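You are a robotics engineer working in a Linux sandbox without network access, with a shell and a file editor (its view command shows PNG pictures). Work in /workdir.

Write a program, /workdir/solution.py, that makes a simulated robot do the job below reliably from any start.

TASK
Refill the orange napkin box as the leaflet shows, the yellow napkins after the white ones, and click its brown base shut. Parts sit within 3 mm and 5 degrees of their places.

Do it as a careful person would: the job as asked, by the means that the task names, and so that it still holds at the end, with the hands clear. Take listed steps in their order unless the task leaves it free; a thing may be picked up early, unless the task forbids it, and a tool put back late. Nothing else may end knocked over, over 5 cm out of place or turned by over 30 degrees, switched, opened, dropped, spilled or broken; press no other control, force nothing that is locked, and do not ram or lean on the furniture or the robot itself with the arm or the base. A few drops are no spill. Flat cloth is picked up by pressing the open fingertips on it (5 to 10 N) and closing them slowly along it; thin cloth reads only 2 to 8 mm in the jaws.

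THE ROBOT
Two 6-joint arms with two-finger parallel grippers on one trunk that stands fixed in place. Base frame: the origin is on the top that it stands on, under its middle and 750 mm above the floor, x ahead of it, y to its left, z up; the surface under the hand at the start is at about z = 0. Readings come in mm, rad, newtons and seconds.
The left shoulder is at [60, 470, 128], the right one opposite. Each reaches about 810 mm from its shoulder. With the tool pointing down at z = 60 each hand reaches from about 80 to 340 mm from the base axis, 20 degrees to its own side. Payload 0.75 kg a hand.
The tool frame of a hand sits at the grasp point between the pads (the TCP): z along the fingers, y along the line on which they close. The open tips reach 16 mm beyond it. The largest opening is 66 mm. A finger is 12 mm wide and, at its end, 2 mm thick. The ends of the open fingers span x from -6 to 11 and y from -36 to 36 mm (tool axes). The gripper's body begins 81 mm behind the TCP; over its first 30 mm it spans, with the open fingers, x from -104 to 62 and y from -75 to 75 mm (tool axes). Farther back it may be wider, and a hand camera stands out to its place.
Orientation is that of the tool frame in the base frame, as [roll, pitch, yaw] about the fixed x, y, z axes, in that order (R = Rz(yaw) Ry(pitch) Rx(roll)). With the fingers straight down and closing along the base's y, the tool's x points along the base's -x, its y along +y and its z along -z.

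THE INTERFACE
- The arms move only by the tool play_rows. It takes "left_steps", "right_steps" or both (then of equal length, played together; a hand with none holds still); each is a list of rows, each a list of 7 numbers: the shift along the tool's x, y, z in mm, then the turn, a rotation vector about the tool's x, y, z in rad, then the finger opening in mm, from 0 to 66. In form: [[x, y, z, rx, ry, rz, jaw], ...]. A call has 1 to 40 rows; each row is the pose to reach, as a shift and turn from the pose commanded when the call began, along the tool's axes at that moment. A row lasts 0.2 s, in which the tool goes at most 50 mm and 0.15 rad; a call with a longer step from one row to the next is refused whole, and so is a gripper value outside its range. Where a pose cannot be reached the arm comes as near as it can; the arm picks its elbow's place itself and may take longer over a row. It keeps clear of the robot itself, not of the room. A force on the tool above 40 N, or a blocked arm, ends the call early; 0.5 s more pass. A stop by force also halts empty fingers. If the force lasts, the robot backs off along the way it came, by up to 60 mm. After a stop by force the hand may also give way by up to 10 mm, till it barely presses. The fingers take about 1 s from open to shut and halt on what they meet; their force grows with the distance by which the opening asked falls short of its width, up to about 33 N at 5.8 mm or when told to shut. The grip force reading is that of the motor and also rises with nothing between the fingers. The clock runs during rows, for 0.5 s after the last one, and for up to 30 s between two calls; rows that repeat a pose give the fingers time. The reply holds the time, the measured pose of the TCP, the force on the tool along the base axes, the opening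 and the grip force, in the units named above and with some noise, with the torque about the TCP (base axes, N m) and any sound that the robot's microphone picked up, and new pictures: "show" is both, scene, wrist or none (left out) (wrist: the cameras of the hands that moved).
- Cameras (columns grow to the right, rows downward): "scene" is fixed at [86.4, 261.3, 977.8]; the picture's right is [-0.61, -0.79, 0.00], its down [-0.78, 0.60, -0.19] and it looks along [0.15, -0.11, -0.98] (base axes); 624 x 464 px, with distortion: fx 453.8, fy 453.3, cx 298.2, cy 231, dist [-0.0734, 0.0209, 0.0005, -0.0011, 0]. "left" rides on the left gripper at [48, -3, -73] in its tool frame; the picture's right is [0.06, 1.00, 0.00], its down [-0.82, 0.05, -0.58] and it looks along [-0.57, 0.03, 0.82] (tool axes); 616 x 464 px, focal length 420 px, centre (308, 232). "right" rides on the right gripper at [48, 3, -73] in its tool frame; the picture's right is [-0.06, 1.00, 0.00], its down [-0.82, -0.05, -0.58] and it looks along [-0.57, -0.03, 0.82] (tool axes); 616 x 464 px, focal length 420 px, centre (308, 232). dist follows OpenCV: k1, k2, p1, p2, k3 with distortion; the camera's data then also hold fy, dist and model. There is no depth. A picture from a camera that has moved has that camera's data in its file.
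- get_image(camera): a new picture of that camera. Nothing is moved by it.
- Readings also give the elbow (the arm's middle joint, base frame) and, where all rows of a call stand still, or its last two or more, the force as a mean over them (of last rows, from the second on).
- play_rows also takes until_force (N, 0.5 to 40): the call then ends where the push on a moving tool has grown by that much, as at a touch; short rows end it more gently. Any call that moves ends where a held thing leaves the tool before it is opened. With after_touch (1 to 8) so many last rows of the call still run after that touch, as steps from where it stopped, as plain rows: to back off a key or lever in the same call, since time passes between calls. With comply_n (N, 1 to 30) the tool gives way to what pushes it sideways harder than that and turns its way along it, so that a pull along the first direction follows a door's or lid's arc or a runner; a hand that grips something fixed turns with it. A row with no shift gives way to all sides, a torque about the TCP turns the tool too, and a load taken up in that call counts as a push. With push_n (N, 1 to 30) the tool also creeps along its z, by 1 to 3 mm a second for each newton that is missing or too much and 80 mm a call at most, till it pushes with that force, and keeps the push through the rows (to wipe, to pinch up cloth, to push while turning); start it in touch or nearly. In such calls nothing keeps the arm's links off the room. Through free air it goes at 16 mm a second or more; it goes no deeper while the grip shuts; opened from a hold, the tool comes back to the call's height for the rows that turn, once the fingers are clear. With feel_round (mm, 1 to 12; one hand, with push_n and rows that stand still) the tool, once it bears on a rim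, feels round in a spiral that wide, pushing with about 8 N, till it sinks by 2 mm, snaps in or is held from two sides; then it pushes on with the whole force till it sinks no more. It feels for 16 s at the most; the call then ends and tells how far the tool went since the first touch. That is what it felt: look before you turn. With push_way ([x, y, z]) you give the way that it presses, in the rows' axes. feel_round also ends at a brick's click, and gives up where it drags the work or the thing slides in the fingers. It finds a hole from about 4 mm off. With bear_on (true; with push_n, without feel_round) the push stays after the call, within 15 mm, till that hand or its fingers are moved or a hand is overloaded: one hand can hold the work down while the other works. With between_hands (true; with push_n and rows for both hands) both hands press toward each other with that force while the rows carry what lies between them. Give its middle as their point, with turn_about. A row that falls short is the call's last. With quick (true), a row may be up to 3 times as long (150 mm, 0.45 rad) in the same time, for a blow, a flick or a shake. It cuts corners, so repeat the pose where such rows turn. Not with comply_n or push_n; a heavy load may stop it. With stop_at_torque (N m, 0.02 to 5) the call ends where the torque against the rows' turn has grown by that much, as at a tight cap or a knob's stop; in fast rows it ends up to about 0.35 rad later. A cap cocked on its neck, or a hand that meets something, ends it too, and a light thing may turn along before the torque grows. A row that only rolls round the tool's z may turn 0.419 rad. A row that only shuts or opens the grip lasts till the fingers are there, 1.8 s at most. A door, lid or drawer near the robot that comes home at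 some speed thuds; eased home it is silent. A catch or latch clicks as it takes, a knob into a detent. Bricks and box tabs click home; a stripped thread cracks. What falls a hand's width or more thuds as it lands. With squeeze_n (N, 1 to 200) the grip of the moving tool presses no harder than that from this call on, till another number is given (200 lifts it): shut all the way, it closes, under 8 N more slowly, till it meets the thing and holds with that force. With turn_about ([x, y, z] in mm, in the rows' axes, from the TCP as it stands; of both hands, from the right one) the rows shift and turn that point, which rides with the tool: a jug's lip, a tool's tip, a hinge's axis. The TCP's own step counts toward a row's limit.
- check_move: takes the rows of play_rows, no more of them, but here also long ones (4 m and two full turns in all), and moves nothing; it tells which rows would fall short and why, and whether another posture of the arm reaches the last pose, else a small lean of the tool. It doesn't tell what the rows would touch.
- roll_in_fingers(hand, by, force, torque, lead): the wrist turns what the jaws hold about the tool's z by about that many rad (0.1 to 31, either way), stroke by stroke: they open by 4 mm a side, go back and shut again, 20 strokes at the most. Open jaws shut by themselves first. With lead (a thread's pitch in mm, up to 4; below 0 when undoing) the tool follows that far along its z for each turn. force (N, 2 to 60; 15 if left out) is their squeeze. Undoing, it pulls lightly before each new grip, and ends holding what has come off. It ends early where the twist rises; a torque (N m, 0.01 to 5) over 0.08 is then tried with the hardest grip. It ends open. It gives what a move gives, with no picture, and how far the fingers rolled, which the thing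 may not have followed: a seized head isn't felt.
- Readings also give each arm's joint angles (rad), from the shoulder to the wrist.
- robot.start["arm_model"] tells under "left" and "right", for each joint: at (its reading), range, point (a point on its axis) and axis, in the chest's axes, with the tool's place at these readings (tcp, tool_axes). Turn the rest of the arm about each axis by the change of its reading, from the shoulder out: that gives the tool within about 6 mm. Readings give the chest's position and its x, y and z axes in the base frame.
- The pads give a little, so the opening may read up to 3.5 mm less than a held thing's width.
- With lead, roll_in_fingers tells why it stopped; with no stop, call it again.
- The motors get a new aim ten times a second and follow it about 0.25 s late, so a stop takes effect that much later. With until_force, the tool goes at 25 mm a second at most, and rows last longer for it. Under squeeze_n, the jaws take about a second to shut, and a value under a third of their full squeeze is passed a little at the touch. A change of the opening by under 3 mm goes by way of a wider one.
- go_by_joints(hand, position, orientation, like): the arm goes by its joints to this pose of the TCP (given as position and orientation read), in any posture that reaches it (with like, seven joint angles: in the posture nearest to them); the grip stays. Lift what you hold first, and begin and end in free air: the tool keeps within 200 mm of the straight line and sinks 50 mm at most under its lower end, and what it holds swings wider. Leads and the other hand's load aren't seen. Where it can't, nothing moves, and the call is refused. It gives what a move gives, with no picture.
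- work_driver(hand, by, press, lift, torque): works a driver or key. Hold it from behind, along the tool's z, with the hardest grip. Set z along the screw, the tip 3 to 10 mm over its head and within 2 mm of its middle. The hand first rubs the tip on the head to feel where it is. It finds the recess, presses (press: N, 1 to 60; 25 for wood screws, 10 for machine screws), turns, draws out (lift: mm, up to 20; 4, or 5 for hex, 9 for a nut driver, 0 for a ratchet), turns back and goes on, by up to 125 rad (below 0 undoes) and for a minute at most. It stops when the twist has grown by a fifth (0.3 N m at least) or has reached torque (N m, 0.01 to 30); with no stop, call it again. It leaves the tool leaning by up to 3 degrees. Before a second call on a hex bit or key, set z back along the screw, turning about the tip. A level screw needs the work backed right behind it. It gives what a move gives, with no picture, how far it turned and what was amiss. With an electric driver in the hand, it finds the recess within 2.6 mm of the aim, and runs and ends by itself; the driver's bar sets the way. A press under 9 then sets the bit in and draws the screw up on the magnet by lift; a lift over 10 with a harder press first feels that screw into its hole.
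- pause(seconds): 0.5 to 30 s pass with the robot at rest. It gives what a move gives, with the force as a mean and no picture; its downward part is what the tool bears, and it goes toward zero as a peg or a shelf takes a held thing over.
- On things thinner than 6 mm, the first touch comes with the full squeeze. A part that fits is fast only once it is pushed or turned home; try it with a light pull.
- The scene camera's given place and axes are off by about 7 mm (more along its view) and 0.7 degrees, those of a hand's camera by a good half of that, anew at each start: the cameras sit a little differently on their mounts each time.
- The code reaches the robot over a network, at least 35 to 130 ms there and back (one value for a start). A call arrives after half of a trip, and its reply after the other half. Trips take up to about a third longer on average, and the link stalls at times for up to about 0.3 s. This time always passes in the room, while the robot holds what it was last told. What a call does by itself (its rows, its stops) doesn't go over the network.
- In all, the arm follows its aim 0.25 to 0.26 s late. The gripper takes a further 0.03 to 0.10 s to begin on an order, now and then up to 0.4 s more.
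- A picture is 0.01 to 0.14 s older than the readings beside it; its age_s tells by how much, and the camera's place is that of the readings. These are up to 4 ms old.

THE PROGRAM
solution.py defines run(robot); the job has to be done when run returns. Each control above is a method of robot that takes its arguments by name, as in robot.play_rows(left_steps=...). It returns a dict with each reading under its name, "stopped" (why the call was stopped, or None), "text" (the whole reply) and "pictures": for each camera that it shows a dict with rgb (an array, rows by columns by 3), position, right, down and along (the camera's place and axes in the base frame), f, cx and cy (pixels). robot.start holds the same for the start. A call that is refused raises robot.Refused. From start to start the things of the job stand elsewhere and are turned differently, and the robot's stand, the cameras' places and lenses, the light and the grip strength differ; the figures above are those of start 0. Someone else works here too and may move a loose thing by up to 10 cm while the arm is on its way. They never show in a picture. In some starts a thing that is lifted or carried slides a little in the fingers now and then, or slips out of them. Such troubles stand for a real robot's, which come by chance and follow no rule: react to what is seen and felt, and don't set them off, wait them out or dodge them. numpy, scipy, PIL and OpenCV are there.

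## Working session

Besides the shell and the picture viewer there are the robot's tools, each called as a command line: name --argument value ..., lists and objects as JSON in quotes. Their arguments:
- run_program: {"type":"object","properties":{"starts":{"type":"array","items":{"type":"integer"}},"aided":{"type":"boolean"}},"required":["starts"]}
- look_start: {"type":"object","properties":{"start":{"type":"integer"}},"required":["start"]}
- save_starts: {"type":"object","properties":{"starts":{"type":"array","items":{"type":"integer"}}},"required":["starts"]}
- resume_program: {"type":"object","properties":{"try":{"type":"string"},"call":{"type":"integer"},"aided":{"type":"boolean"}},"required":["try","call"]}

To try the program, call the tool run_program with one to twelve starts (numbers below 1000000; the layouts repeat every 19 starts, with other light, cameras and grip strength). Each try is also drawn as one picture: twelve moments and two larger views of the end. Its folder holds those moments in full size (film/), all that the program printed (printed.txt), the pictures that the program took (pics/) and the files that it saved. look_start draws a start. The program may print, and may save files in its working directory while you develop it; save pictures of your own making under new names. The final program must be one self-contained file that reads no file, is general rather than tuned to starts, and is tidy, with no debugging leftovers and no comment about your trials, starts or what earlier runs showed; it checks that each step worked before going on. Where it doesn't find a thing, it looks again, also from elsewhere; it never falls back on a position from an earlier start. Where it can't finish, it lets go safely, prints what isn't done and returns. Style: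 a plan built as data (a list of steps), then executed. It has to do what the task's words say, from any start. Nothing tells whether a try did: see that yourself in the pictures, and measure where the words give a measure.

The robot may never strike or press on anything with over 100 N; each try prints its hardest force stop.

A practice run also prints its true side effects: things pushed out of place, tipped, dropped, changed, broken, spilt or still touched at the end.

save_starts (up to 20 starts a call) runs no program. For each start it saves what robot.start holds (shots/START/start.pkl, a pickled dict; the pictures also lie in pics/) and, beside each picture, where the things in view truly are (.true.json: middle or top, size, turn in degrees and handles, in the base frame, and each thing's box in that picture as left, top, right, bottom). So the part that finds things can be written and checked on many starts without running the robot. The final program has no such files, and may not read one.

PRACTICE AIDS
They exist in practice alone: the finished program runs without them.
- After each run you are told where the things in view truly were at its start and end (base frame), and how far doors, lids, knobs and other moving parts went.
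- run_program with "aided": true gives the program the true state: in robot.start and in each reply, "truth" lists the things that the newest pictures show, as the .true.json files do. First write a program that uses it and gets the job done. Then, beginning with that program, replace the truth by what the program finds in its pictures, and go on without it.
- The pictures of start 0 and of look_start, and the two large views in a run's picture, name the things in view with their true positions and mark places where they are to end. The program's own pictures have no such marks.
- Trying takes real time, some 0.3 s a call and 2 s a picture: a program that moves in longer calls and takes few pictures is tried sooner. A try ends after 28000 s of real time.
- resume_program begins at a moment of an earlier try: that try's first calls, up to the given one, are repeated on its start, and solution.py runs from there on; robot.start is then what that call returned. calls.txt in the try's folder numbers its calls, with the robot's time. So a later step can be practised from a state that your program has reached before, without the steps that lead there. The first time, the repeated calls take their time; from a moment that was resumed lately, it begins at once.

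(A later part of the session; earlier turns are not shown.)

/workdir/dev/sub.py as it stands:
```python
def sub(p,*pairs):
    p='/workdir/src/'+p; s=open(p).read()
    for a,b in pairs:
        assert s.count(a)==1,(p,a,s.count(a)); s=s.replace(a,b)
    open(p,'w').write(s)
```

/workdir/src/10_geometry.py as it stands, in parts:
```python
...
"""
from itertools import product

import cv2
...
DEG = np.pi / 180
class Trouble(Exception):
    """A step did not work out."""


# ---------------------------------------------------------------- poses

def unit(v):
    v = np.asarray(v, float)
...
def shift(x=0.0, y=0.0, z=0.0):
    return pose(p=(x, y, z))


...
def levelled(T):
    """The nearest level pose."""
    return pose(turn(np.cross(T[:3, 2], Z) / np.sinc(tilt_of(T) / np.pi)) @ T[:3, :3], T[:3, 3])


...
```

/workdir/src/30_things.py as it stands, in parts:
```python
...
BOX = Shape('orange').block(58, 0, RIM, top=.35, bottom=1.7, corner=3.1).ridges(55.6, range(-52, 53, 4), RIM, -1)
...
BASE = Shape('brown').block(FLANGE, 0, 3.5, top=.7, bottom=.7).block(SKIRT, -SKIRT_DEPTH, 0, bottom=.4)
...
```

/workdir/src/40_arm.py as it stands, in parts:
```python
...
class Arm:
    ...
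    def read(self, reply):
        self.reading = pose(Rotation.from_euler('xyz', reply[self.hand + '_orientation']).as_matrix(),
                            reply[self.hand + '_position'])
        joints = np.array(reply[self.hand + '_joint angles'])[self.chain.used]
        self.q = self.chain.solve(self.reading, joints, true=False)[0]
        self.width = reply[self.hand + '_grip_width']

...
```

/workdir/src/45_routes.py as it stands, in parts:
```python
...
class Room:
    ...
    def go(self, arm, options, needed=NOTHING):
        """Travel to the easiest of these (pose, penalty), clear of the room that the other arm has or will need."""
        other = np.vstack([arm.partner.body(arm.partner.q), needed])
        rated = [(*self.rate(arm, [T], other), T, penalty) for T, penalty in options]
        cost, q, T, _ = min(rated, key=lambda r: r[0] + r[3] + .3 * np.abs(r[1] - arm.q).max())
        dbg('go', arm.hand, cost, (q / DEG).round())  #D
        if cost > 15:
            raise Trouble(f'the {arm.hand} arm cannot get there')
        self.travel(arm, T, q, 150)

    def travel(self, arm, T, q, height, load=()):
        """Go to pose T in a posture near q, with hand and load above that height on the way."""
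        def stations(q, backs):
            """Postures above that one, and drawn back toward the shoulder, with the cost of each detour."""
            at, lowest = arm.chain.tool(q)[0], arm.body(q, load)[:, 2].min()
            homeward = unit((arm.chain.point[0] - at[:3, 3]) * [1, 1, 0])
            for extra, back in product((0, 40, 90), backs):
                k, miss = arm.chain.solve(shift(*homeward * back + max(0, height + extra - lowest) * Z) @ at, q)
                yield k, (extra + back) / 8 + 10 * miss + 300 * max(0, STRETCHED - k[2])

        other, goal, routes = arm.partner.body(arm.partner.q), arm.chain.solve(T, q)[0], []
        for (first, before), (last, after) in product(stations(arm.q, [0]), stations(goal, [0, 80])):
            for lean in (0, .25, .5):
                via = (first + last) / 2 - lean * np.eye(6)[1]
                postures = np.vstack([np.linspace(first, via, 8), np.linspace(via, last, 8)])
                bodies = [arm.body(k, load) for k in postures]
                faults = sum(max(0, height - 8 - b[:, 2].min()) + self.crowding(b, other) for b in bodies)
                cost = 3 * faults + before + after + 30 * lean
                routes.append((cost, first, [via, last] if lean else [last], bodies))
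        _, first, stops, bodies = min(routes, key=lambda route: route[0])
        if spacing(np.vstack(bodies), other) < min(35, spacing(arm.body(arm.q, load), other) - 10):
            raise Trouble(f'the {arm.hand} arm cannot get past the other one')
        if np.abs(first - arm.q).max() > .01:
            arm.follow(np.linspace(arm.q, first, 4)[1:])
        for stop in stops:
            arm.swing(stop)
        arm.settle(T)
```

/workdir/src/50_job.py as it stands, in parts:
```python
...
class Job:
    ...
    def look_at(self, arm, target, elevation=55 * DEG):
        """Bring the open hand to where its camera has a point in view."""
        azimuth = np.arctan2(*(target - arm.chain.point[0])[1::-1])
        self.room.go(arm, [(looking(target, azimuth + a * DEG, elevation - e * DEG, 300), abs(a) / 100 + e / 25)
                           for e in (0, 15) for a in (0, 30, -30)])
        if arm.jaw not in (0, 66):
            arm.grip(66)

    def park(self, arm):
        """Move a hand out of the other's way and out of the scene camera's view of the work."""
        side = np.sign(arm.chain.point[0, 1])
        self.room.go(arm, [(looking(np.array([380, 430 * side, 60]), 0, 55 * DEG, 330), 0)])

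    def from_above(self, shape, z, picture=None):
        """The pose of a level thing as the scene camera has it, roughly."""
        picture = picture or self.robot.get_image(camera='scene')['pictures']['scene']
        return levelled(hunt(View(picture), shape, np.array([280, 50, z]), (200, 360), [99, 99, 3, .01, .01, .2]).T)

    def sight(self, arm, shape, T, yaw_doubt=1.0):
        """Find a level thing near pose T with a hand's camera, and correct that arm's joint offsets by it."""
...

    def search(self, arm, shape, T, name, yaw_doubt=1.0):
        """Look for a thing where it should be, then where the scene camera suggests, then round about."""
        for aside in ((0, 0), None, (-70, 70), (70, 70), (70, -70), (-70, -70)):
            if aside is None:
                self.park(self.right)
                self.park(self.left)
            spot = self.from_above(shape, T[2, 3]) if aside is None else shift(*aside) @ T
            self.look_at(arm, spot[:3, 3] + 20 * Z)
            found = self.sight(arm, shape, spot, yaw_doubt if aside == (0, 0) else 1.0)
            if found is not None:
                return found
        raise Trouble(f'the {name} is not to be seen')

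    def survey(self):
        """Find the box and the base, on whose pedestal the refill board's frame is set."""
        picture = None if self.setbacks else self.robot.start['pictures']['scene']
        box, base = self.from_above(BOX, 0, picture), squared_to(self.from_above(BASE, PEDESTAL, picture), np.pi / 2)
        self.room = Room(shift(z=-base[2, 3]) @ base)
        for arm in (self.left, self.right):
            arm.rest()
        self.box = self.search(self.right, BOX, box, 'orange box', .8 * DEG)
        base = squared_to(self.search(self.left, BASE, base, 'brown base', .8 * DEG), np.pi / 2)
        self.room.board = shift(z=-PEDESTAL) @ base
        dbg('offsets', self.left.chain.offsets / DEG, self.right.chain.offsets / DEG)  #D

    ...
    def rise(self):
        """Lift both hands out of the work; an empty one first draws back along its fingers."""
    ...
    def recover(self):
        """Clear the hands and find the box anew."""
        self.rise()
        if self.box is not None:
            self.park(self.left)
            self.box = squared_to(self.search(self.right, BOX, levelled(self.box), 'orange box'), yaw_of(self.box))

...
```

```bash
cd /workdir && sed -n '138,192p' runs/029_start430/dbg.txt | cut -c1-200; ls runs/029_start430/pics | tr '\n' ' '; cat dev/pg.py
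```

```text
[110] STEP lay the lifter plate on the wads
[111] go left 0.0 [ 49. -29. 122.   0.  88.  -5.]
[112]   swing left [ 49. -29. 122.   0.  88.  -4.] [-1.  -4.4 -0.8 -0.   1.6  7.8] 209.6
[113]   settled left [-0.4  0.2  1. ] [-0.  -0.   0.1]
[114] sight left 0.89 150.68 [-61.1   7.1  -1.2] [  0.1   0.5 -30.3]
[114] choose 1.95 [ 78.   9. 113. -18.  78. 134.] [ 80.  42.  52. -20.  72.  49.] side -30.38
[114] go right 0.0 [  28.    3.   93.   15.   88. -104.]
[115]   swing right [  28.    2.   93.   15.   88. -105.] [-0.6 -5.8  3.2 -3.  -1.  -1.8] 215.3
[116]   settled right [-0.8 -0.6  1.2] [-0.  -0.1  0.1]
[117] sight right 0.85 168.0 [ 3.2 -7.7 -9.4] [-0.9 -0.1 -0.4]
[118]   swing left [ 78.   7. 111. -18.  82. 133.] [-3.5 -0.5  3.4  2.8 -0.6 -6.1] 220.5
[119]   settled left [-0.1  0.2  0.2] [0.2 0.2 0.1]
[120] lifter 0.86 145.08 [ 4.  -3.2  2.8] [-0.7 -0.6 -0.2]
[121]   settled left [-0.4  0.5 -3.4] [0.5 0.2 0.1]
[122]   settled left [0.2 1.3 1.8] [-0.3 -0.1  0. ]
[123]   moved left [ 0.8 -1.   0.8] [-0.2 -0.1 -0. ]
[124] width 43.7
[125]   moved left [ 0.4  0.8 -2. ] [0.3 0.1 0.2]
[127]    TEXT ['stopped (left hand): the held thing left the tool; the commanded pose is now the measured one']
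[127]   swing left [ 80.  38.  59. -22.  73.  60.] [ -3.6 -89.7 183.  -49.4   3.5 203. ] 239.7
[127] TROUBLE the left arm was stopped: stopped (left hand): the held thing left the tool; the commanded pose is now the measured one
[128]   swing right [  27.    2.   93.   15.   88. -105.] [-0.  -0.  -0.3 -0.   0.3  0.1] 240.5
[129]   swing left [ 80.  38.  60. -22.  73.  60.] [ 1.5  1.  -2.6 -3.5  2.2  3.9] 241.3
[130]   moved left [-0.3  0.7  7.4] [-0.4 -0.1  0. ]
[130] go left 0.0 [ 12. -32. 113.   0. 100.   8.]
[131]   swing left [ 13. -32. 113.  -0. 100.   8.] [ 8.4 -3.7 -4.3 -4.2 -1.4  5.2] 246.3
[132]   settled left [-1.   0.1  0.6] [ 0.  -0.3  0.1]
[132] go right 0.0 [ 67. -16. 115.  -3.  80.   1.]
[133]   swing right [ 67. -16. 114.  -3.  81.   1.] [-3.   5.2 -2.7 -1.3  4.1 -2.4] 250.9
[134]   settled right [ 0.9 -0.5  0.6] [ 0.1 -0.  -0. ]
[135] sight right 1.0 225.0 [-1.3  5.4  5.7] [0.2 0.1 0.3]
[135] STEP lay the lifter plate on the wads
[135] go right 0.0 [  48.   21.   67.    3.   95. -123.]
[136]   swing right [  48.   21.   67.    2.   95. -122.] [ 2.9  4.4 -1.6 -1.5  1.9  5.9] 256.1
[137]   settled right [-0.8 -0.1 -2.2] [-0.4  0.3  0. ]
[138] sight right 0.84 166.9 [ 1.3 -1.9 -3.4] [-0.7 -0.7  0.2]
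[139] MEASURE 0.76 0.2 35.8 [ -5.5 -25.2  41.5] [ 5.  24.7 -4. ] box moved [-0.1 -0.3  1. ] [-0.2  0.2  0.1]
[139]    truth white napkin wad rel [-1.  2. 23.] yaw 0.0 tilt 0 box [230.0, -112.0, 30.0] 59.0
[139]    truth white napkin wad rel [-1.  2.  9.] yaw 0.0 tilt 0 box [230.0, -112.0, 30.0] 59.0
[139]    truth yellow napkin wad rel [ 0.  1. 37.] yaw 0.0 tilt 0 box [230.0, -112.0, 30.0] 59.0
[139]    truth lifter plate rel [82. 98. 13.] yaw 17.0 tilt 5 box [230.0, -112.0, 30.0] 59.0
[140] go left 0.0 [ 49. -29. 122.   0.  88.  -5.]
[141]   swing left [ 48. -29. 122.   0.  88.  -5.] [-2.7  1.  -2.5  1.4  2.  -2.9] 262.8
[142]   settled left [-0.2 -0.3  0.2] [ 0.1  0.2 -0.2]
[143] sight left 0.32 56.6 [82.5 14.1 -2.3] [-4.6 -1.4 -3.4]
[143] go right 0.0 [ 17. -33. 114.  -4.  98.  16.]
[144]   swing right [ 17. -33. 114.  -4.  98.  16.] [ 0.8  3.2 -3.6 -4.1  0.8 -2. ] 268.2
[145]   settled right [0.1 0.4 0.3] [-0.1 -0.1 -0.3]
[145] go left 0.0 [ 12. -32. 113.   0. 100.   8.]
[146]   swing left [ 12. -32. 113.   0. 100.   8.] [ 1.8  0.4  0.6 -1.  -1.8 -0.8] 272.1
[147]   settled left [0.3 0.3 0. ] [-0.   0.1 -0.1]
[148] go left 86.63 [64. 49. 32.  0. 85. -5.]
[148] TROUBLE the left arm cannot get there
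[149]   swing right [ 17. -33. 114.  -4.  98.  16.] [0. 0. 0. 0. 0. 0.] 275.6
[150]   swing left [ 12. -32. 113.   0. 100.   7.] [-2.6 -0.3  0.2 -0.   0.1 -0.6] 276.4
000_left.json 000_left.png 000_right.json 000_right.png 000_scene.json 000_scene.png 007_right.json 007_right.png 011_left.json 011_left.png 015_left.json 015_left.png 018_right.json 018_right.png 022_left.json 022_left.png 033_right.json 033_right.png 035_right.json 035_right.png 038_right.json 038_right.png 044_right.json 044_right.png 050_left.json 050_left.png 054_right.json 054_right.png 058_left.json 058_left.png 068_right.json 068_right.png 071_right.json 071_right.png 073_right.json 073_right.png 080_right.json 080_right.png 093_right.json 093_right.png 098_left.json 098_left.png 101_right.json 101_right.png 105_left.json 105_left.png 115_right.json 115_right.png 117_right.json 117_right.png 120_right.json 120_right.png 126_right.json 126_right.png 138_right.json 138_right.png 142_left.json 142_left.png 146_right.json 146_right.png 149_left.json 149_left.png 167_right.json 167_right.png 170_right.json 170_right.png 171_right.json 171_right.png 175_left.json 175_left.png 181_scene.json 181_scene.png 188_right.json 188_right.png 191_right.json 191_right.png 192_right.json 192_right.png 196_left.json 196_left.png 201_scene.json 201_scene.png 208_right.json 208_right.png 211_right.json 211_right.png 212_right.json 212_right.png 216_left.json 216_left.png 221_scene.json 221_scene.png import sys,cv2,numpy as np,glob
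# pg.py cols RUN name name ...
cols=int(sys.argv[1]); run=sys.argv[2]; ims=[]
for n in sys.argv[3:]:
    f=glob.glob(f'/workdir/runs/{run}/pics/{n}_*.png')[0] if not n.startswith('f') else glob.glob(f'/workdir/runs/{run}/film/{n[1:]}_*.png')[0]
    im=cv2.imread(f); im=(255*(im/255)**.75).astype(np.uint8); im=cv2.resize(im,(616,464))
    cv2.putText(im,f.split('/')[-1],(5,20),0,.6,(0,255,0),2); ims.append(im)
while len(ims)%cols: ims.append(ims[0]*0)
g=np.vstack([np.hstack(ims[i:i+cols]) for i in range(0,len(ims),cols)])
s=min(1,1600/g.shape[1]); cv2.imwrite('/workdir/v/a.png',cv2.resize(g,None,fx=s,fy=s,interpolation=cv2.INTER_AREA))
```

```bash
cd /workdir && python3 dev/pg.py 2 029_start430 000 181 170 171 && python3 - <<'EOF'
import cv2
a=cv2.imread('/workdir/runs/029_start430/pics/181_scene.png'); b=cv2.imread('/workdir/runs/029_start430/pics/171_right.png')
import numpy as np
a=cv2.resize(a,None,fx=1.6,fy=1.6,interpolation=cv2.INTER_CUBIC); b=cv2.resize(b,(int(616*1.6),a.shape[0]),interpolation=cv2.INTER_CUBIC)
cv2.imwrite('/workdir/v/a.png',np.hstack([a,b]))
EOF
```

```text
(no output)
```

View /workdir/v/a.png

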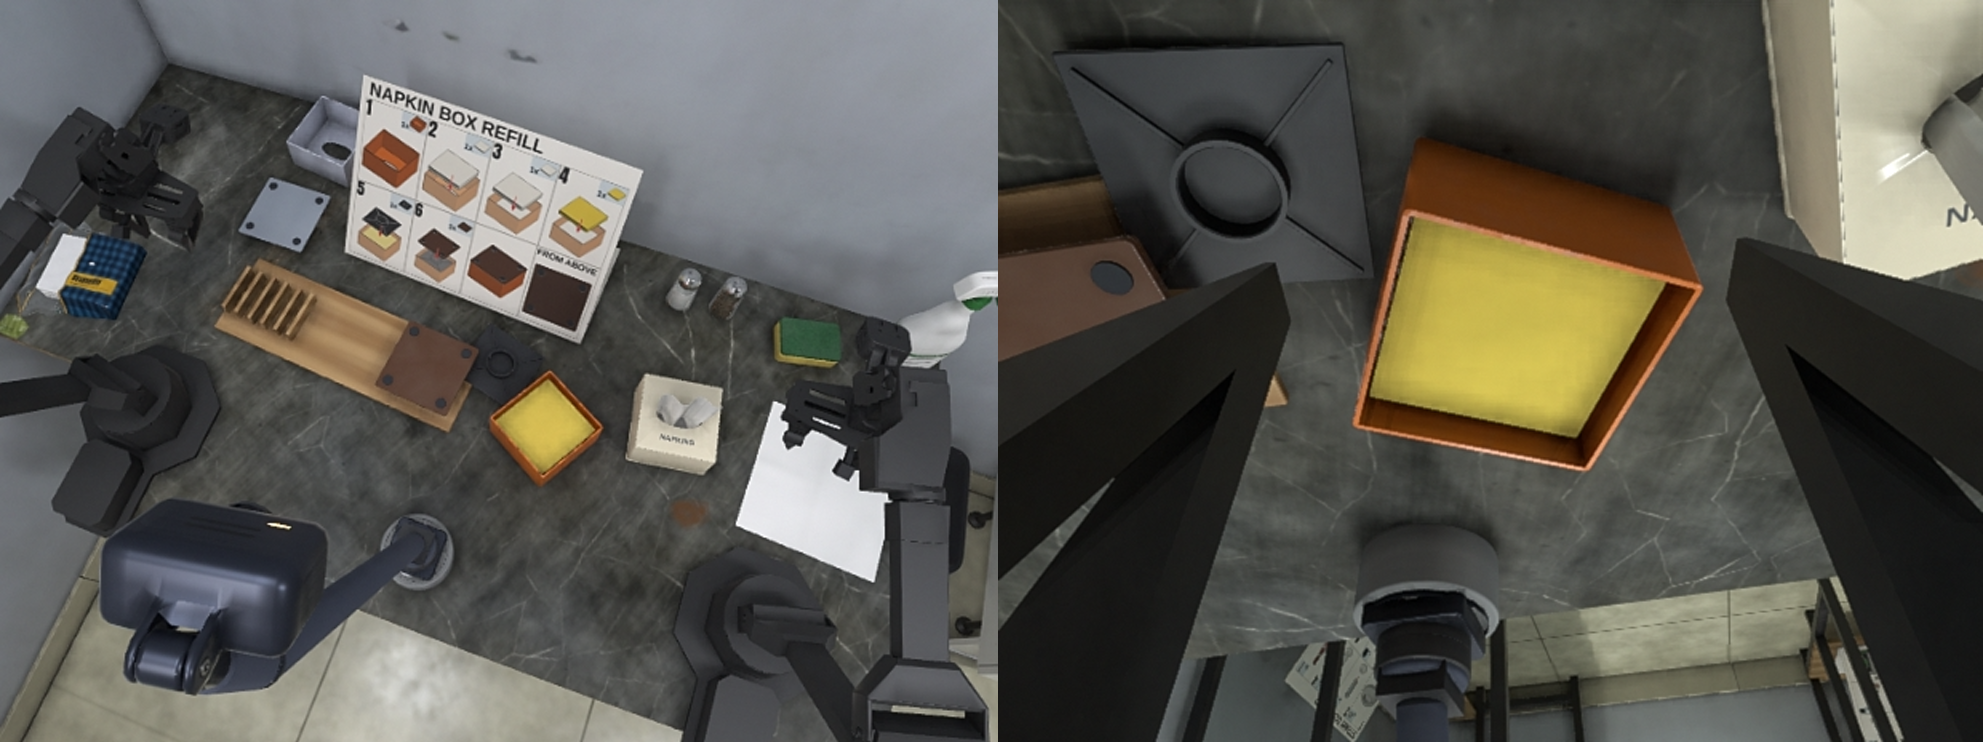

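```bash
cd /workdir && python3 dev/pg.py 2 029_start430 000 142 149 138; python3 - <<'EOF'
import cv2,numpy as np
d='/workdir/runs/029_start430/pics/'
ims=[cv2.resize(cv2.imread(d+n),(616,464)) for n in('000_scene.png','142_left.png','149_left.png','146_right.png')]
cv2.imwrite('/workdir/v/a.png',np.vstack([np.hstack(ims[:2]),np.hstack(ims[2:])]))
EOF
grep -h "sight left" runs/02[6-9]*/dbg.txt | awk '{print}' | sed -n '1,400p' | python3 -c "
import sys,re,numpy as np
for l in sys.stdin:
    v=[float(x) for x in re.findall(r'-?\d+\.?\d*',l)]
    if v[0]>20: print(v[3:6],end=' ')
"
```

```text
[-40.7, -7.2, 3.5] [0.1, -0.4, 0.8] [15.9, -1.1, 2.5] [0.0, 7.7, 0.5] [-32.6, 22.2, 1.0] [-35.9, 21.1, 0.3] [0.2, -0.7, 0.6] [-2.1, -8.9, 0.9] [-31.9, 22.6, 1.4] [0.4, -0.2, 1.3] [-32.5, 22.4, 0.3] [0.0, -0.4, 1.1] [29.1, -19.0, 2.4] [0.4, -0.2, 0.7] [-19.6, 11.8, 0.6] [-0.4, 0.1, 0.1] [-5.4, -16.9, 1.0] [0.5, -0.4, 0.3] [48.0, 5.9, 0.8] [-0.0, 0.2, 0.3] [25.2, 6.1, 1.7] [0.1, 0.2, 0.2] [28.1, -21.6, 2.8] [-0.3, -0.9, 0.8] [-69.0, -7.8, -2.2] [0.1, -0.4, -0.3] [-59.3, 7.0, -1.3] [-0.0, 0.0, -0.4] [20.2, -12.5, 0.9] [13.4, 16.5, 1.2] [0.5, 1.9, 0.5] [22.9, -19.0, 0.3] [0.2, 0.2, 0.1] [23.3, 10.0, -0.1] [0.2, 0.0, 0.2] [0.7, -18.3, 3.0] [0.2, -0.3, 0.2] [-43.4, 8.7, 2.8] [0.4, 0.0, 0.6] [-72.3, -0.4, 4.3] [0.4, -0.9, 0.6] [-56.3, -27.1, -0.0] [0.1, -0.3, 0.4] [16.3, 9.4, 2.1] [-0.1, -0.2, -0.2] [-37.8, -7.6, 2.3] [0.8, -0.1, 1.1] [-1.2, -13.6, 3.4] [-0.3, 0.2, 0.0] [-32.3, 22.7, 0.9] [0.4, -0.2, 1.5] [28.7, -18.7, 1.8] [0.6, -0.7, 0.3] [-19.0, 11.5, 0.6] [-0.0, 0.3, 0.1] [-5.8, -17.3, 0.6] [0.3, -0.5, 0.6] [-5.8, -17.1, 1.2] [0.6, -0.4, 0.8] [48.0, 5.3, 0.4] [-0.0, -0.2, 0.2] [25.8, -21.7, 3.0] [-0.1, -0.6, 0.8] [22.7, 10.0, 0.3] [0.1, 0.0, 0.4] [-0.4, -18.0, 3.4] [0.2, 0.1, 0.2] [-71.7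, -6.4, -2.1] [0.2, 0.0, -0.3] [-41.8, 6.5, -1.6] [0.9, 0.2, 0.4] [-71.5, -3.3, -2.3] [0.0, 0.2, 0.5] [-81.6, -151.9, 20.5] [-25.9, -8.4, 27.1] [-61.1, 7.1, -1.2] [82.5, 14.1, -2.3] [-117.8, 47.6, 5.1] [-117.9, 48.3, 6.0] [-56.7, -26.4, 0.9] [0.1, -0.4, 0.0] [20.2, -13.6, 0.9] [15.5, 13.3, 1.0] [1.0, 0.2, -0.3] 
```

View /workdir/v/a.png

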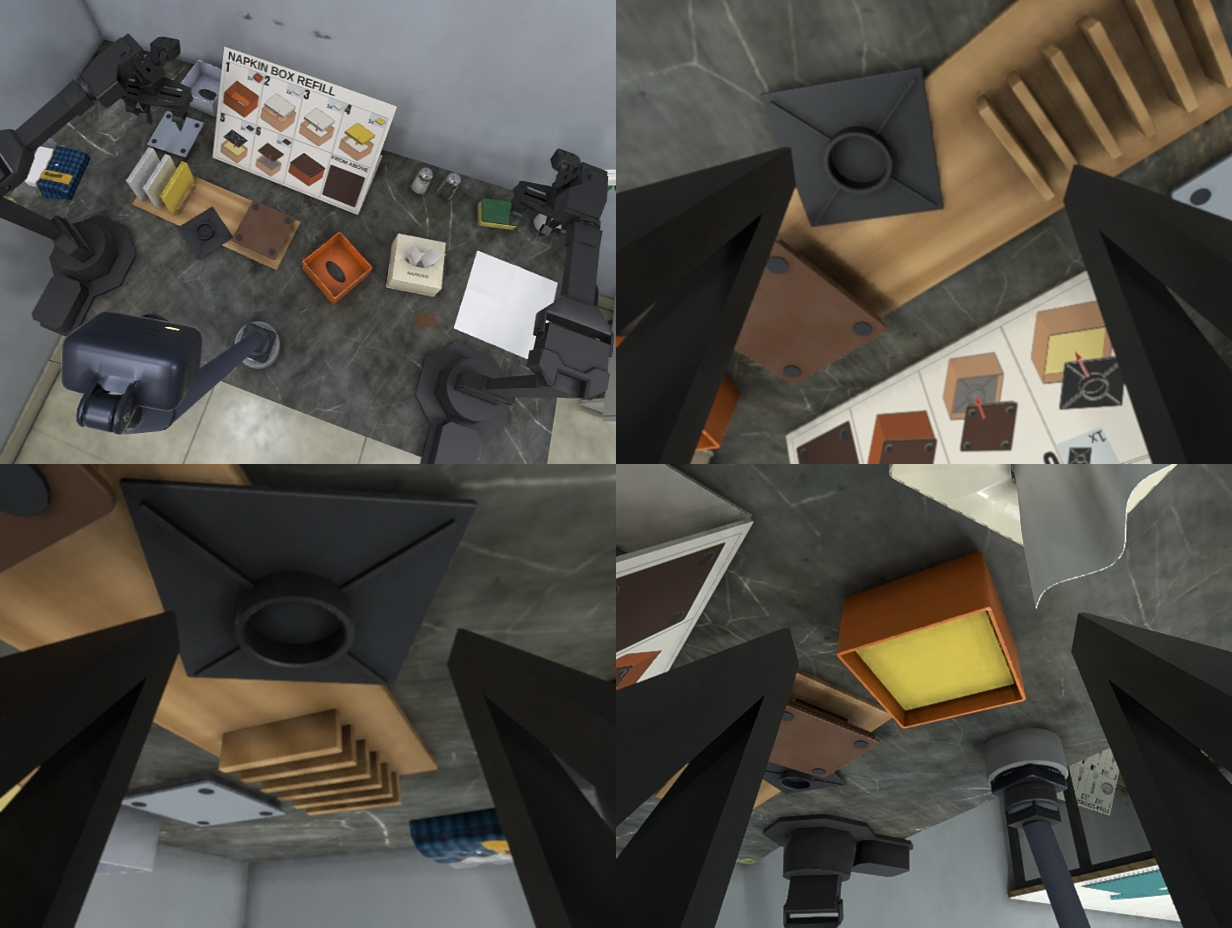

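```bash
cd /workdir && cat dev/dry.py; cat dev/fake.py | head -60; grep -l "held thing left" runs/*/printed.txt | while read f; do echo $f $(grep "held thing" $f | head -1 | cut -c1-45); done
```

```text
# dry.py [seed]: kinematic dry run of the whole plan with true poses; reports the worst crowding of each kind
exec(open('/workdir/dev/lib.py').read())
import types,collections
L=pickle.load(open('dev/layouts.pkl','rb'))
seed=int(sys.argv[1]) if len(sys.argv)>1 and sys.argv[1]!='-' else None
only=[int(a) for a in sys.argv[2:]]
rng=np.random.default_rng(seed)
class R:
    class Refused(Exception): pass
    start=pickle.load(open('shots/0/start.pkl','rb'))
Arm.fit_camera=lambda s,p:None
W={}
def note(arm,qs):
    for q in qs:
        held=[] if arm.hand=='right' or not arm.jaw==0 else place(job.held,cur.corners)
        P=arm.body(q,held); O=arm.partner.body(arm.partner.q); x,y,z=P.T
        rack=np.linalg.norm(np.maximum(np.abs(place(inv(board),P[:len(HAND)])-RACK_MIDDLE)-RACK_HALF,0)[2:],axis=1).min()
        for k,v in (('arm',np.linalg.norm(P[:,None]-O,axis=2).min()),('trunk',np.hypot(x,y).min()),('leaf',-(x-board[0,3]-80-.5*z).max()),('rack',rack)):
            if v<W.get(k,(999,))[0]: W[k]=(v,stage+':'+arm.hand[0]+'/'+'.'.join(sys._getframe(i).f_code.co_name[:5] for i in (3,2)))
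def setq(arm,q): arm.q=np.array(q); arm.reading=arm.command=arm.chain.forward(arm.q)[0]
def follow(s,path,jaw=None,**k):
    note(s,path); setq(s,path[-1]); s.jaw=s.jaw if jaw is None else jaw
def swing(s,q): note(s,np.linspace(s.q,q,12)); W['elbow']=min(W.get('elbow',(999,'')),(q[2]/DEG,stage)); setq(s,q)
def grip(s,jaw): s.jaw=jaw; s.width=cur.width if jaw==0 else jaw
Arm.follow,Arm.swing,Arm.grip,Arm.press=follow,swing,grip,lambda s,f:None
Arm.view=lambda s:None; Arm.learn_turn=lambda s,a,b,c:a
Job.from_above=lambda s,shape,z,p=None: truth[shape.tone]
Job.sight=lambda s,arm,shape,T,y=1: squared_to(truth[shape.tone],yaw_of(T))
Job.watch=lambda s,part: inv(s.box)@s.left.tool@s.held
def measure(s,part):
    part.n=getattr(part,'n',0)+1
    return shift(*(([-2.5,.5,part.floor] if part.n==1 else ([-1.2,.2,part.floor] if getattr(part,'below',0) else [0,0,part.floor])) if not isinstance(part,Base) else [-4,0,RIM+4] if part.n==1 else [0,0,RIM]))
Job.measure=measure
def locate(view,shape,guesses,*a,**k):
    f=sys._getframe(1); V=f.f_locals
    if f.f_code.co_name=='find': return Fit(board@shift([284,332,236][int(round((cur.floor-FLOOR)/14))])@STANDING,1,99)
    return Fit(V.get('lying',V.get('source')),1,99)
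posts=[]
_post=Job.post
def post(s,*a):
    _post(s,*a); c=place(inv(s.box),place(s.right.tool,(48,3,-73)))-RIM*Z
    posts.append('%d/%d/%d'%(np.linalg.norm(c).round(-1),np.arcsin(c[2]/np.linalg.norm(c))/DEG+.5,(np.arctan2(c[1],c[0])/DEG).round(-1)))
Job.post=post
for k,(b,by,ba,bay,li,liy,f) in enumerate(L):
    if only and k not in only: continue
    if seed is not None: b=np.add(b,heading(rng.uniform(-3.4,.2))*rng.uniform(50,100)); by+=rng.uniform(0,90)
    board=squared_to(level(*ba[:2],0,bay*DEG),np.pi/2)
    truth={'orange':level(*b[:2],0,by*DEG),'brown':board@shift(z=38),'dark':level(*li[:2],8,liy*DEG)}
    job=Job(R); job.right.reply=job.left.reply=R.start; job.right.heard='snap'; W.clear(); posts.clear(); err=''; grips=''
    for n,(goal,skill,*parts) in enumerate(make_plan()):
        stage='swwylbce'[n]; cur=parts[0] if parts else None
        if n==6: cur.n=5
        try: skill(job,*parts)
        except Trouble as e: err+=' FAIL %s %s'%(stage,e); break
        if n in(1,4,5): grips+=' g%d@%d'%([i for i,(G,_) in enumerate(cur.grips) if G is job.grip][0],yaw_of(job.box)/DEG)
    print('%2d (%d,%d)'%(k,*b[:2]),' '.join('%s %d %s'%(a,*W[a]) for a in('arm','trunk','leaf','rack','elbow')),'|',*[posts[i] for i in(0,3,4) if i<len(posts)],grips,err,flush=True)
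exec(open('dev/lib.py').read())
import types
st=pickle.load(open('shots/0/start.pkl','rb'))
r=types.SimpleNamespace(start=st)
j=Job(r)
b=level(326,152,38,89*DEG)
wad = level(*place(b, X * 284)[:2], 61, yaw_of(b) + np.pi / 2) @ spin(X, np.pi / 2) @ spin(Z, -np.pi / 2) @ shift(z=-7)
print(wad.round(2))
runs/015_start8/printed.txt lay the lifter plate on the wads: the left ar
runs/025_start301/printed.txt lay the first white wad in the box: the left
runs/025_start304/printed.txt set the brown base on the box: the left arm w
runs/026_start304/printed.txt lay the lifter plate on the wads: the left ar
runs/027_start413/printed.txt lay the lifter plate on the wads: the left ar
runs/029_start429/printed.txt set the brown base on the box: the left arm w
runs/029_start430/printed.txt lay the lifter plate on the wads: the left ar
runs/029_start432/printed.txt lay the lifter plate on the wads: the left ar
```

```bash
cd /workdir && export OMP_NUM_THREADS=1 OPENBLAS_NUM_THREADS=1 && (python3 dev/dry.py - > /tmp/dry_before.txt 2>&1 &) ; for d in 015_start8 025_start301 025_start304 026_start304 027_start413 029_start429 029_start430 029_start432; do echo "== $d"; grep -B4 -A1 "held thing left" runs/$d/dbg.txt 2>/dev/null | head -6 | cut -c1-150; grep -n -A14 "TROUBLE.*held" runs/$d/dbg.txt 2>/dev/null | grep -c .; done; grep "truth\|MEASURE" runs/029_start429/dbg.txt | tail -24 | cut -c1-170
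```

```text
== 015_start8
[198] steer miss [-0.6  0.4 -2.2] [ 0.5 -0.6  0.5]
[199]   moved left [-0.9 -0.7  3.6] [-0.2 -0.   0.2]
[200]   watch 0.94 102.57 [ 0.  -0.  -0.1] [ 0.  -0.1 -0. ] | 0.91 53.95 [-3.2  2.8 -2.4] [1.6 0.9 0.4]
[200] rest miss [-1.6 -4.2  1.4] [-1.1  1.2  0.5]
[201]    TEXT ['stopped in row 7 (left hand): the held thing left the tool; the commanded pose is now the measured one']
[201] TROUBLE the left arm was stopped: stopped in row 7 (left hand): the held thing left the tool; the commanded pose is now the measured one
7
== 025_start301
0
== 025_start304
0
== 026_start304
[144] lifter 0.82 129.45 [-10.3  -1.7  -3.5] [ 0.5  0.5 -0.2]
[145]   settled left [-0.9  0.2  0.5] [-0.2  0.  -0. ]
[146]   moved left [0.5 0.1 0.6] [0.  0.  0.2]
[147] width 44.1
[148]    TEXT ['stopped in row 12 (left hand): the held thing left the tool; the commanded pose is now the measured one']
[148] TROUBLE the left arm was stopped: stopped in row 12 (left hand): the held thing left the tool; the commanded pose is now the measured one
15
== 027_start413
[149] lifter 0.81 128.41 [-7.5 -5.3 -0.3] [ 0.4  1.3 -0.5]
[150]   settled left [-1.1 -0.4 -0.3] [ 0.1 -0.1  0.1]
[151]   moved left [-0.9 -0.6  0.1] [-0.1  0.  -0.1]
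[152] width 43.5
[153]    TEXT ['stopped in row 13 (left hand): the held thing left the tool; the commanded pose is now the measured one']
[153] TROUBLE the left arm was stopped: stopped in row 13 (left hand): the held thing left the tool; the commanded pose is now the measured one
15
== 029_start429
[164]   settled left [ 1.9 -1.1  0.9] [-0.3 -0.5 -0.1]
[165]   moved left [-0.7 -0.5 -0.3] [ 0.  -0.1  0. ]
[166] width 10.9
[167]   moved left [-0.5 -0.5 -1.3] [ 0.2  0.2 -0.1]
[168]    TEXT ['stopped (left hand): the held thing left the tool; the commanded pose is now the measured one']
[168]   swing left [ 69.  12. 121. 147.  28. -62.] [-100.7  -22.4   34.5 -161.9   30.9   95. ] 312.9
15
== 029_start430
[122]   settled left [0.2 1.3 1.8] [-0.3 -0.1  0. ]
[123]   moved left [ 0.8 -1.   0.8] [-0.2 -0.1 -0. ]
[124] width 43.7
[125]   moved left [ 0.4  0.8 -2. ] [0.3 0.1 0.2]
[127]    TEXT ['stopped (left hand): the held thing left the tool; the commanded pose is now the measured one']
[127]   swing left [ 80.  38.  59. -22.  73.  60.] [ -3.6 -89.7 183.  -49.4   3.5 203. ] 239.7
15
== 029_start432
[127] lifter 0.81 128.63 [-6.6 -2.7 -0.1] [ 0.5  1.5 -0.6]
[128]   settled left [0.4 0.  0.3] [-0.1 -0.   0.2]
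[129]   moved left [-0.2 -0.3  0.5] [ 0.2 -0.1  0.2]
[130] width 43.4
[131]    TEXT ['stopped in row 13 (left hand): the held thing left the tool; the commanded pose is now the measured one']
[131] TROUBLE the left arm was stopped: stopped in row 13 (left hand): the held thing left the tool; the commanded pose is now the measured one
15
[115]    truth white napkin wad rel [0. 1. 9.] yaw 0.0 tilt 0 box [175.0, -114.0, 30.0] -84.0
[115]    truth yellow napkin wad rel [ 1.  1. 37.] yaw 0.0 tilt 0 box [175.0, -114.0, 30.0] -84.0
[141] MEASURE 0.93 0.87 127.37 [-1.7 -0.2 -0.3] [-0.1 -0.2  0. ] box moved [-0.1  0.2  0.5] [0.5 0.1 0. ]
[141]    truth white napkin wad rel [ 1.  0. 23.] yaw 1.0 tilt 0 box [175.0, -114.0, 30.0] -84.0
[141]    truth white napkin wad rel [0. 1. 9.] yaw 0.0 tilt 0 box [175.0, -114.0, 30.0] -84.0
[141]    truth yellow napkin wad rel [ 1.  1. 37.] yaw 0.0 tilt 0 box [175.0, -114.0, 30.0] -84.0
[141]    truth lifter plate rel [ 0.  1. 51.] yaw 0.0 tilt 0 box [175.0, -114.0, 30.0] -84.0
[152] MEASURE 0.97 0.92 134.79 [-1.8 -0.2 -0.4] [-0.1 -0.2  0. ] box moved [-0.5 -0.6 -0.4] [-0.   0.   0.1]
[152]    truth white napkin wad rel [ 1.  0. 23.] yaw 1.0 tilt 0 box [175.0, -114.0, 30.0] -84.0
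[152]    truth white napkin wad rel [0. 1. 9.] yaw 0.0 tilt 0 box [175.0, -114.0, 30.0] -84.0
[152]    truth yellow napkin wad rel [ 1.  1. 37.] yaw 0.0 tilt 0 box [175.0, -114.0, 30.0] -84.0
[152]    truth lifter plate rel [ 0.  1. 51.] yaw 0.0 tilt 0 box [175.0, -114.0, 30.0] -84.0
[181] MEASURE 0.87 0.1 22.24 [-2.4 -0.5  1.1] [11.8 -0.7 -5.5] box moved [-0.3  0.4  1. ] [ 0.2  0.2 -0.2]
[181]    truth white napkin wad rel [ 1.  0. 23.] yaw 1.0 tilt 0 box [175.0, -114.0, 30.0] -84.0
[181]    truth white napkin wad rel [0. 1. 9.] yaw 0.0 tilt 0 box [175.0, -114.0, 30.0] -84.0
[181]    truth yellow napkin wad rel [ 1.  1. 37.] yaw 0.0 tilt 0 box [175.0, -114.0, 30.0] -84.0
[181]    truth lifter plate rel [ 0.  1. 51.] yaw 0.0 tilt 0 box [175.0, -114.0, 30.0] -84.0
[181]    truth brown snap base rel [41. 15. 64.] yaw 1.0 tilt 9 box [175.0, -114.0, 30.0] -84.0
[230] MEASURE 1.0 0.88 190.0 [-0.2  0.1  1.6] [-0.1  0.2 -0. ] box moved [-0.2  0.4 -0.4] [ 0.2  0.  -0. ]
[230]    truth lifter plate rel [ 0.  2. 51.] yaw 0.0 tilt 0 box [175.0, -115.0, 30.0] -84.0
[230]    truth brown snap base rel [ 0.  1. 60.] yaw 0.0 tilt 0 box [175.0, -115.0, 30.0] -84.0
[241] MEASURE 1.0 0.88 189.0 [-0.3  0.   0.5] [-0.2 -0.2 -0. ] box moved [0.5 1.4 0. ] [ 0. -0. -0.]
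[241]    truth lifter plate rel [-1.  1. 51.] yaw 0.0 tilt 0 box [176.0, -113.0, 30.0] -84.0
[241]    truth brown snap base rel [ 0.  0. 58.] yaw 0.0 tilt 0 box [176.0, -113.0, 30.0] -84.0
```

```bash
cd /workdir && export OMP_NUM_THREADS=1 OPENBLAS_NUM_THREADS=1 && sleep 60; cat > /tmp/e.py <<'EOF'
exec(open('/workdir/dev/sub.py').read())
sub('10_geometry.py',
('''    """A step did not work out."""
''','''    """A step did not work out."""


class OutOfReach(Trouble):
    """An arm has no way to a place, and has not set out for it."""
'''))
sub('45_routes.py',
("raise Trouble(f'the {arm.hand} arm cannot get there')","raise OutOfReach(f'the {arm.hand} arm cannot get there')"),
("raise Trouble(f'the {arm.hand} arm cannot get past the other one')","raise OutOfReach(f'the {arm.hand} arm cannot get past the other one')"))
sub('50_job.py',
('''    def search(self, arm, shape, T, name, yaw_doubt=1.0):
        """Look for a thing where it should be, then where the scene camera suggests, then round about."""
        for aside in ((0, 0), None, (-70, 70), (70, 70), (70, -70), (-70, -70)):
            if aside is None:
                self.park(self.right)
                self.park(self.left)
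            spot = self.from_above(shape, T[2, 3]) if aside is None else shift(*aside) @ T
            self.look_at(arm, spot[:3, 3] + 20 * Z)
            found = self.sight(arm, shape, spot, yaw_doubt if aside == (0, 0) else 1.0)
            if found is not None:
                return found
        raise Trouble(f'the {name} is not to be seen')
''','''    def spots(self, shape, likely):
        """Where to look for a thing: at its likely poses, where the scene camera suggests, then round about."""
        yield from likely
        self.park(self.right)
        self.park(self.left)
        yield self.from_above(shape, likely[0][2, 3])
        for aside in ((-70, 70), (70, 70), (70, -70), (-70, -70)):
            yield shift(*aside) @ likely[0]

    def search(self, arm, shape, likely, name, yaw_doubt=1.0):
        for spot in self.spots(shape, likely):
            with suppress(OutOfReach):
                self.look_at(arm, spot[:3, 3] + 20 * Z)
                found = self.sight(arm, shape, spot, yaw_doubt if spot is likely[0] else 1.0)
                if found is not None:
                    return found
        raise Trouble(f'the {name} is not to be seen')
'''),
("self.search(self.right, BOX, box, 'orange box', .8 * DEG)","self.search(self.right, BOX, [box], 'orange box', .8 * DEG)"),
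("self.search(self.left, BASE, base, 'brown base', .8 * DEG)","self.search(self.left, BASE, [base], 'brown base', .8 * DEG)"),
("self.search(self.right, BOX, levelled(self.box), 'orange box')","self.search(self.right, BOX, [levelled(self.box)], 'orange box')"),
('''        """Clear the hands and find the box anew."""
        self.rise()
''','''        """Note where a part has left the fingers, clear the hands and find the box anew."""
        if self.left.jaw == 0:
            self.way_back[0].lost_at = (self.left.tool @ self.held)[:2, 3]
        self.rise()
'''))
sub('10_geometry.py',("from itertools import product\n","from contextlib import suppress\nfrom itertools import product\n"))
EOF
cat /tmp/dry_before.txt | cut -c1-220
```

```text
 0 (305,-72) arm 92 w:l/trave.swing trunk 207 s:r/trave.swing leaf 9 w:l/trave.swing rack 1 b:l/settl.follo elbow 25 s | 280/37/0 330/36/0 280/49/0  g1@-119 g0@-119 g2@-119 
 1 (273,-48) arm 92 w:l/trave.swing trunk 168 l:l/trave.follo leaf -20 l:l/move.follo rack 2 b:l/settl.follo elbow 25 s | 280/37/0 330/36/0 280/49/0  g1@-103 g1@-103 g0@-103 
 2 (208,-71) arm 92 w:l/trave.swing trunk 104 l:r/settl.follo leaf -11 b:l/move.follo rack 1 b:l/settl.follo elbow 25 s | 280/37/0 330/36/0 280/49/0  g1@-144 g0@-144 g2@-144 
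 3 (221,-128) arm 92 w:l/trave.swing trunk 81 y:l/move.follo leaf 0 b:l/move.follo rack 1 b:l/settl.follo elbow 25 s | 280/37/0 330/36/0 280/49/0  g1@-60 g0@-60 g2@-151 
 4 (264,-95) arm 82 l:l/trave.swing trunk 121 y:l/move.follo leaf -29 l:l/move.follo rack 4 b:l/settl.follo elbow 25 s | 280/37/0 330/36/0 280/49/0  g5@-75 g0@-75 g1@-75 
 5 (261,-56) arm 55 b:l/trave.swing trunk 114 b:l/move.follo leaf -11 y:l/move.follo rack 3 b:l/settl.follo elbow 25 s | 280/37/0 330/36/0 280/49/0  g1@-142 g0@-51 g1@-51 
 6 (270,-95) arm 86 b:l/trave.swing trunk 75 y:l/move.follo leaf -18 l:l/move.follo rack 2 b:l/settl.follo elbow 25 s | 280/37/0 330/36/0 280/49/0  g0@-55 g0@-55 g1@-55 
 7 (260,-104) arm 92 y:l/trave.swing trunk 160 l:l/trave.follo leaf 0 l:l/move.follo rack 4 b:l/settl.follo elbow 25 s | 280/37/0 330/36/0 280/49/0  g1@-100 g0@-100 g0@-100 
 8 (227,-100) arm 92 y:l/trave.swing trunk 126 w:l/move.follo leaf 34 l:l/move.follo rack 4 b:l/settl.follo elbow 25 s | 280/37/0 330/36/0 280/49/0  g0@-94 g0@-94 g0@-94 
 9 (211,-47) arm 72 b:l/trave.swing trunk 98 b:l/trave.swing leaf -13 w:l/move.follo rack 32 l:l/move.follo elbow 25 s | 280/37/0 330/36/0 280/49/0  g4@-80 g0@-80 g5@-80 
```

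```bash
cd /workdir && sed -n '/TROUBLE/,$p' runs/029_start429/dbg.txt | grep -v "swing\|settled\|truth\|go left\|go right" | cut -c1-170 | head -60; cat runs/029_start429/printed.txt; cat runs/025_start304/printed.txt
```

```text
[168] TROUBLE the left arm was stopped: stopped (left hand): the held thing left the tool; the commanded pose is now the measured one
[171]   moved left [ 0.5 -0.4  3.8] [-0.4 -0.3  0.1]
[177] covered 1.0 62.89 [-1.7 -2.  -1.2] [ 0.3 -0.4 -0.1]
[177] STEP set the brown base on the box
[180] covered 1.0 57.0 [3.1 2.6 1.3] [0.1 0.3 0.1]
[181] MEASURE 0.87 0.1 22.24 [-2.4 -0.5  1.1] [11.8 -0.7 -5.5] box moved [-0.3  0.4  1. ] [ 0.2  0.2 -0.2]
[185] sight left 0.3 35.17 [ -81.6 -151.9   20.5] [ -4.8   0.5 -51.5]
[193] sight left 0.83 201.96 [-25.9  -8.4  27.1] [-5.7  6.3 -0.8]
[193] choose 2.67 [ 59.   6. 130. 120.  44. -43.] [ 65.  18. 115. 120.  42. -37.] side -84.45
[196] covered 1.0 57.0 [-0.5 -1.  -1.1] [ 0.2 -0.2  0.2]
[200] base 0.73 197.89 [-13.6 -18.   13.1] [-4.6  5.6 -6.1]
[204]   moved left [1.3 1.3 7.4] [-0.3  0.3  0.2]
[205] width 11.0
[206]   moved left [ -2.1   1.9 -15.7] [ 1.9  0.6 -0.3]
[210]   watch 1.0 77.0 [-0.1 -0.5 -0. ] [ 0.  -0.  -0.2] | 0.87 201.53 [-11.6  -3.6   2.1] [-7.1  5.2  4.8]
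[212]   watch 1.0 63.0 [ 0. -0. -0.] [-0. -0. -0.] | 0.86 204.05 [ 0.8 -1.6  0.1] [ 0.1 -0.2 -0.5]
[212] steer miss [-1.  -1.3 -6. ] [ 0.   1.1 -0.8]
[214]   watch 1.0 63.0 [-0.1  0.4 -0. ] [0. 0. 0.] | 0.83 194.97 [-0.2  0.3  0.3] [0.2 0.1 0. ]
[214] steer miss [1.4 1.6 0.7] [-0.2 -0.1  0.3]
[216]   watch 1.0 65.0 [-0.  -0.2 -0. ] [0. 0. 0.] | 0.83 196.98 [-0.1  0.1 -0.1] [ 0.1 -0.1  0. ]
[216] steer miss [-0.3  0.4  0.7] [ 0.1 -0.   0.1]
[217]   moved left [-0.9  0.2 -1. ] [ 0.2  0.  -0.1]
[218]   watch 1.0 58.0 [-0. -0. -0.] [-0. -0. -0.] | 0.86 199.68 [-0.1  0.1 -0.3] [ 0.  -0.1  0.2]
[219]   moved left [-1.7 -0.8  0.4] [ 0.2 -0.  -0.3]
[220]   watch 1.0 58.0 [ 0.4 -0.  -0. ] [ 0.  -0.   0.1] | 0.84 198.48 [ 0.6 -0.2 -0.2] [ 0.  -0.2 -0.1]
[221]   moved left [-1.2 -1.3  2.6] [-0.3  0.1 -0.2]
[222]   watch 1.0 57.0 [-0. -0. -0.] [ 0. -0.  0.] | 0.86 202.81 [0.1 0.4 0.7] [0.2 0.1 0.3]
[223]   moved left [-1.6 -0.4  3.4] [-0.2 -0.1 -0.1]
[224]   watch 1.0 55.0 [ 0.2 -0.3 -0. ] [ 0.   0.  -0.2] | 0.94 221.67 [-0.4 -0.4 -0.2] [ 0.1  0.  -0.1]
[226]   moved left [-1.6 -0.9  1.4] [-0.1 -0.  -0.4]
[227]   moved left [-1.5 -0.7  0.7] [ 0.1  0.  -0.2]
[228]   moved left [-1.4 -1.1  2.3] [-0.2 -0.2 -0.2]
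[229]   moved left [-2.2 -0.4  2.1] [-0.2 -0.  -0.2]
[230] MEASURE 1.0 0.88 190.0 [-0.2  0.1  1.6] [-0.1  0.2 -0. ] box moved [-0.2  0.4 -0.4] [ 0.2  0.  -0. ]
[230] STEP click the base shut
[234]   moved right [ 1.4 -1.1  1.4] [-0.   0.2 -0. ]
[236]   moved right [0.8 2.8 5.2] [ 0.8 -0.1 -0.1]
[237]   press 16 [0.9, 1.5, 12.2] [0.7 2.6 2.6] [ 0.8 -0.3 -0.2]
[238]    TEXT ['heard: snap']
[238]   press 23 [2.8, 9.2, 18.4] [0.4 1.7 1.7] [ 0.8 -0.1 -0.1]
[239]   moved right [ 0.5 -0.4  1.3] [ 0.6 -0.1 -0. ]
[241] MEASURE 1.0 0.88 189.0 [-0.3  0.   0.5] [-0.2 -0.2 -0. ] box moved [0.5 1.4 0. ] [ 0. -0. -0.]
[241] STEP move the hands clear
set the brown base on the box: the left arm was stopped: stopped (left hand): the held thing left the tool; the commanded pose is now the measured one
The box is refilled and its base is shut.
set the brown base on the box: the fingers missed the brown base
set the brown base on the box: lost sight of the brown base or the box
set the brown base on the box: the left arm was stopped: stopped in row 6 (left hand): the held thing left the tool; the commanded pose is now the measured one
The box is refilled and its base is shut.
```

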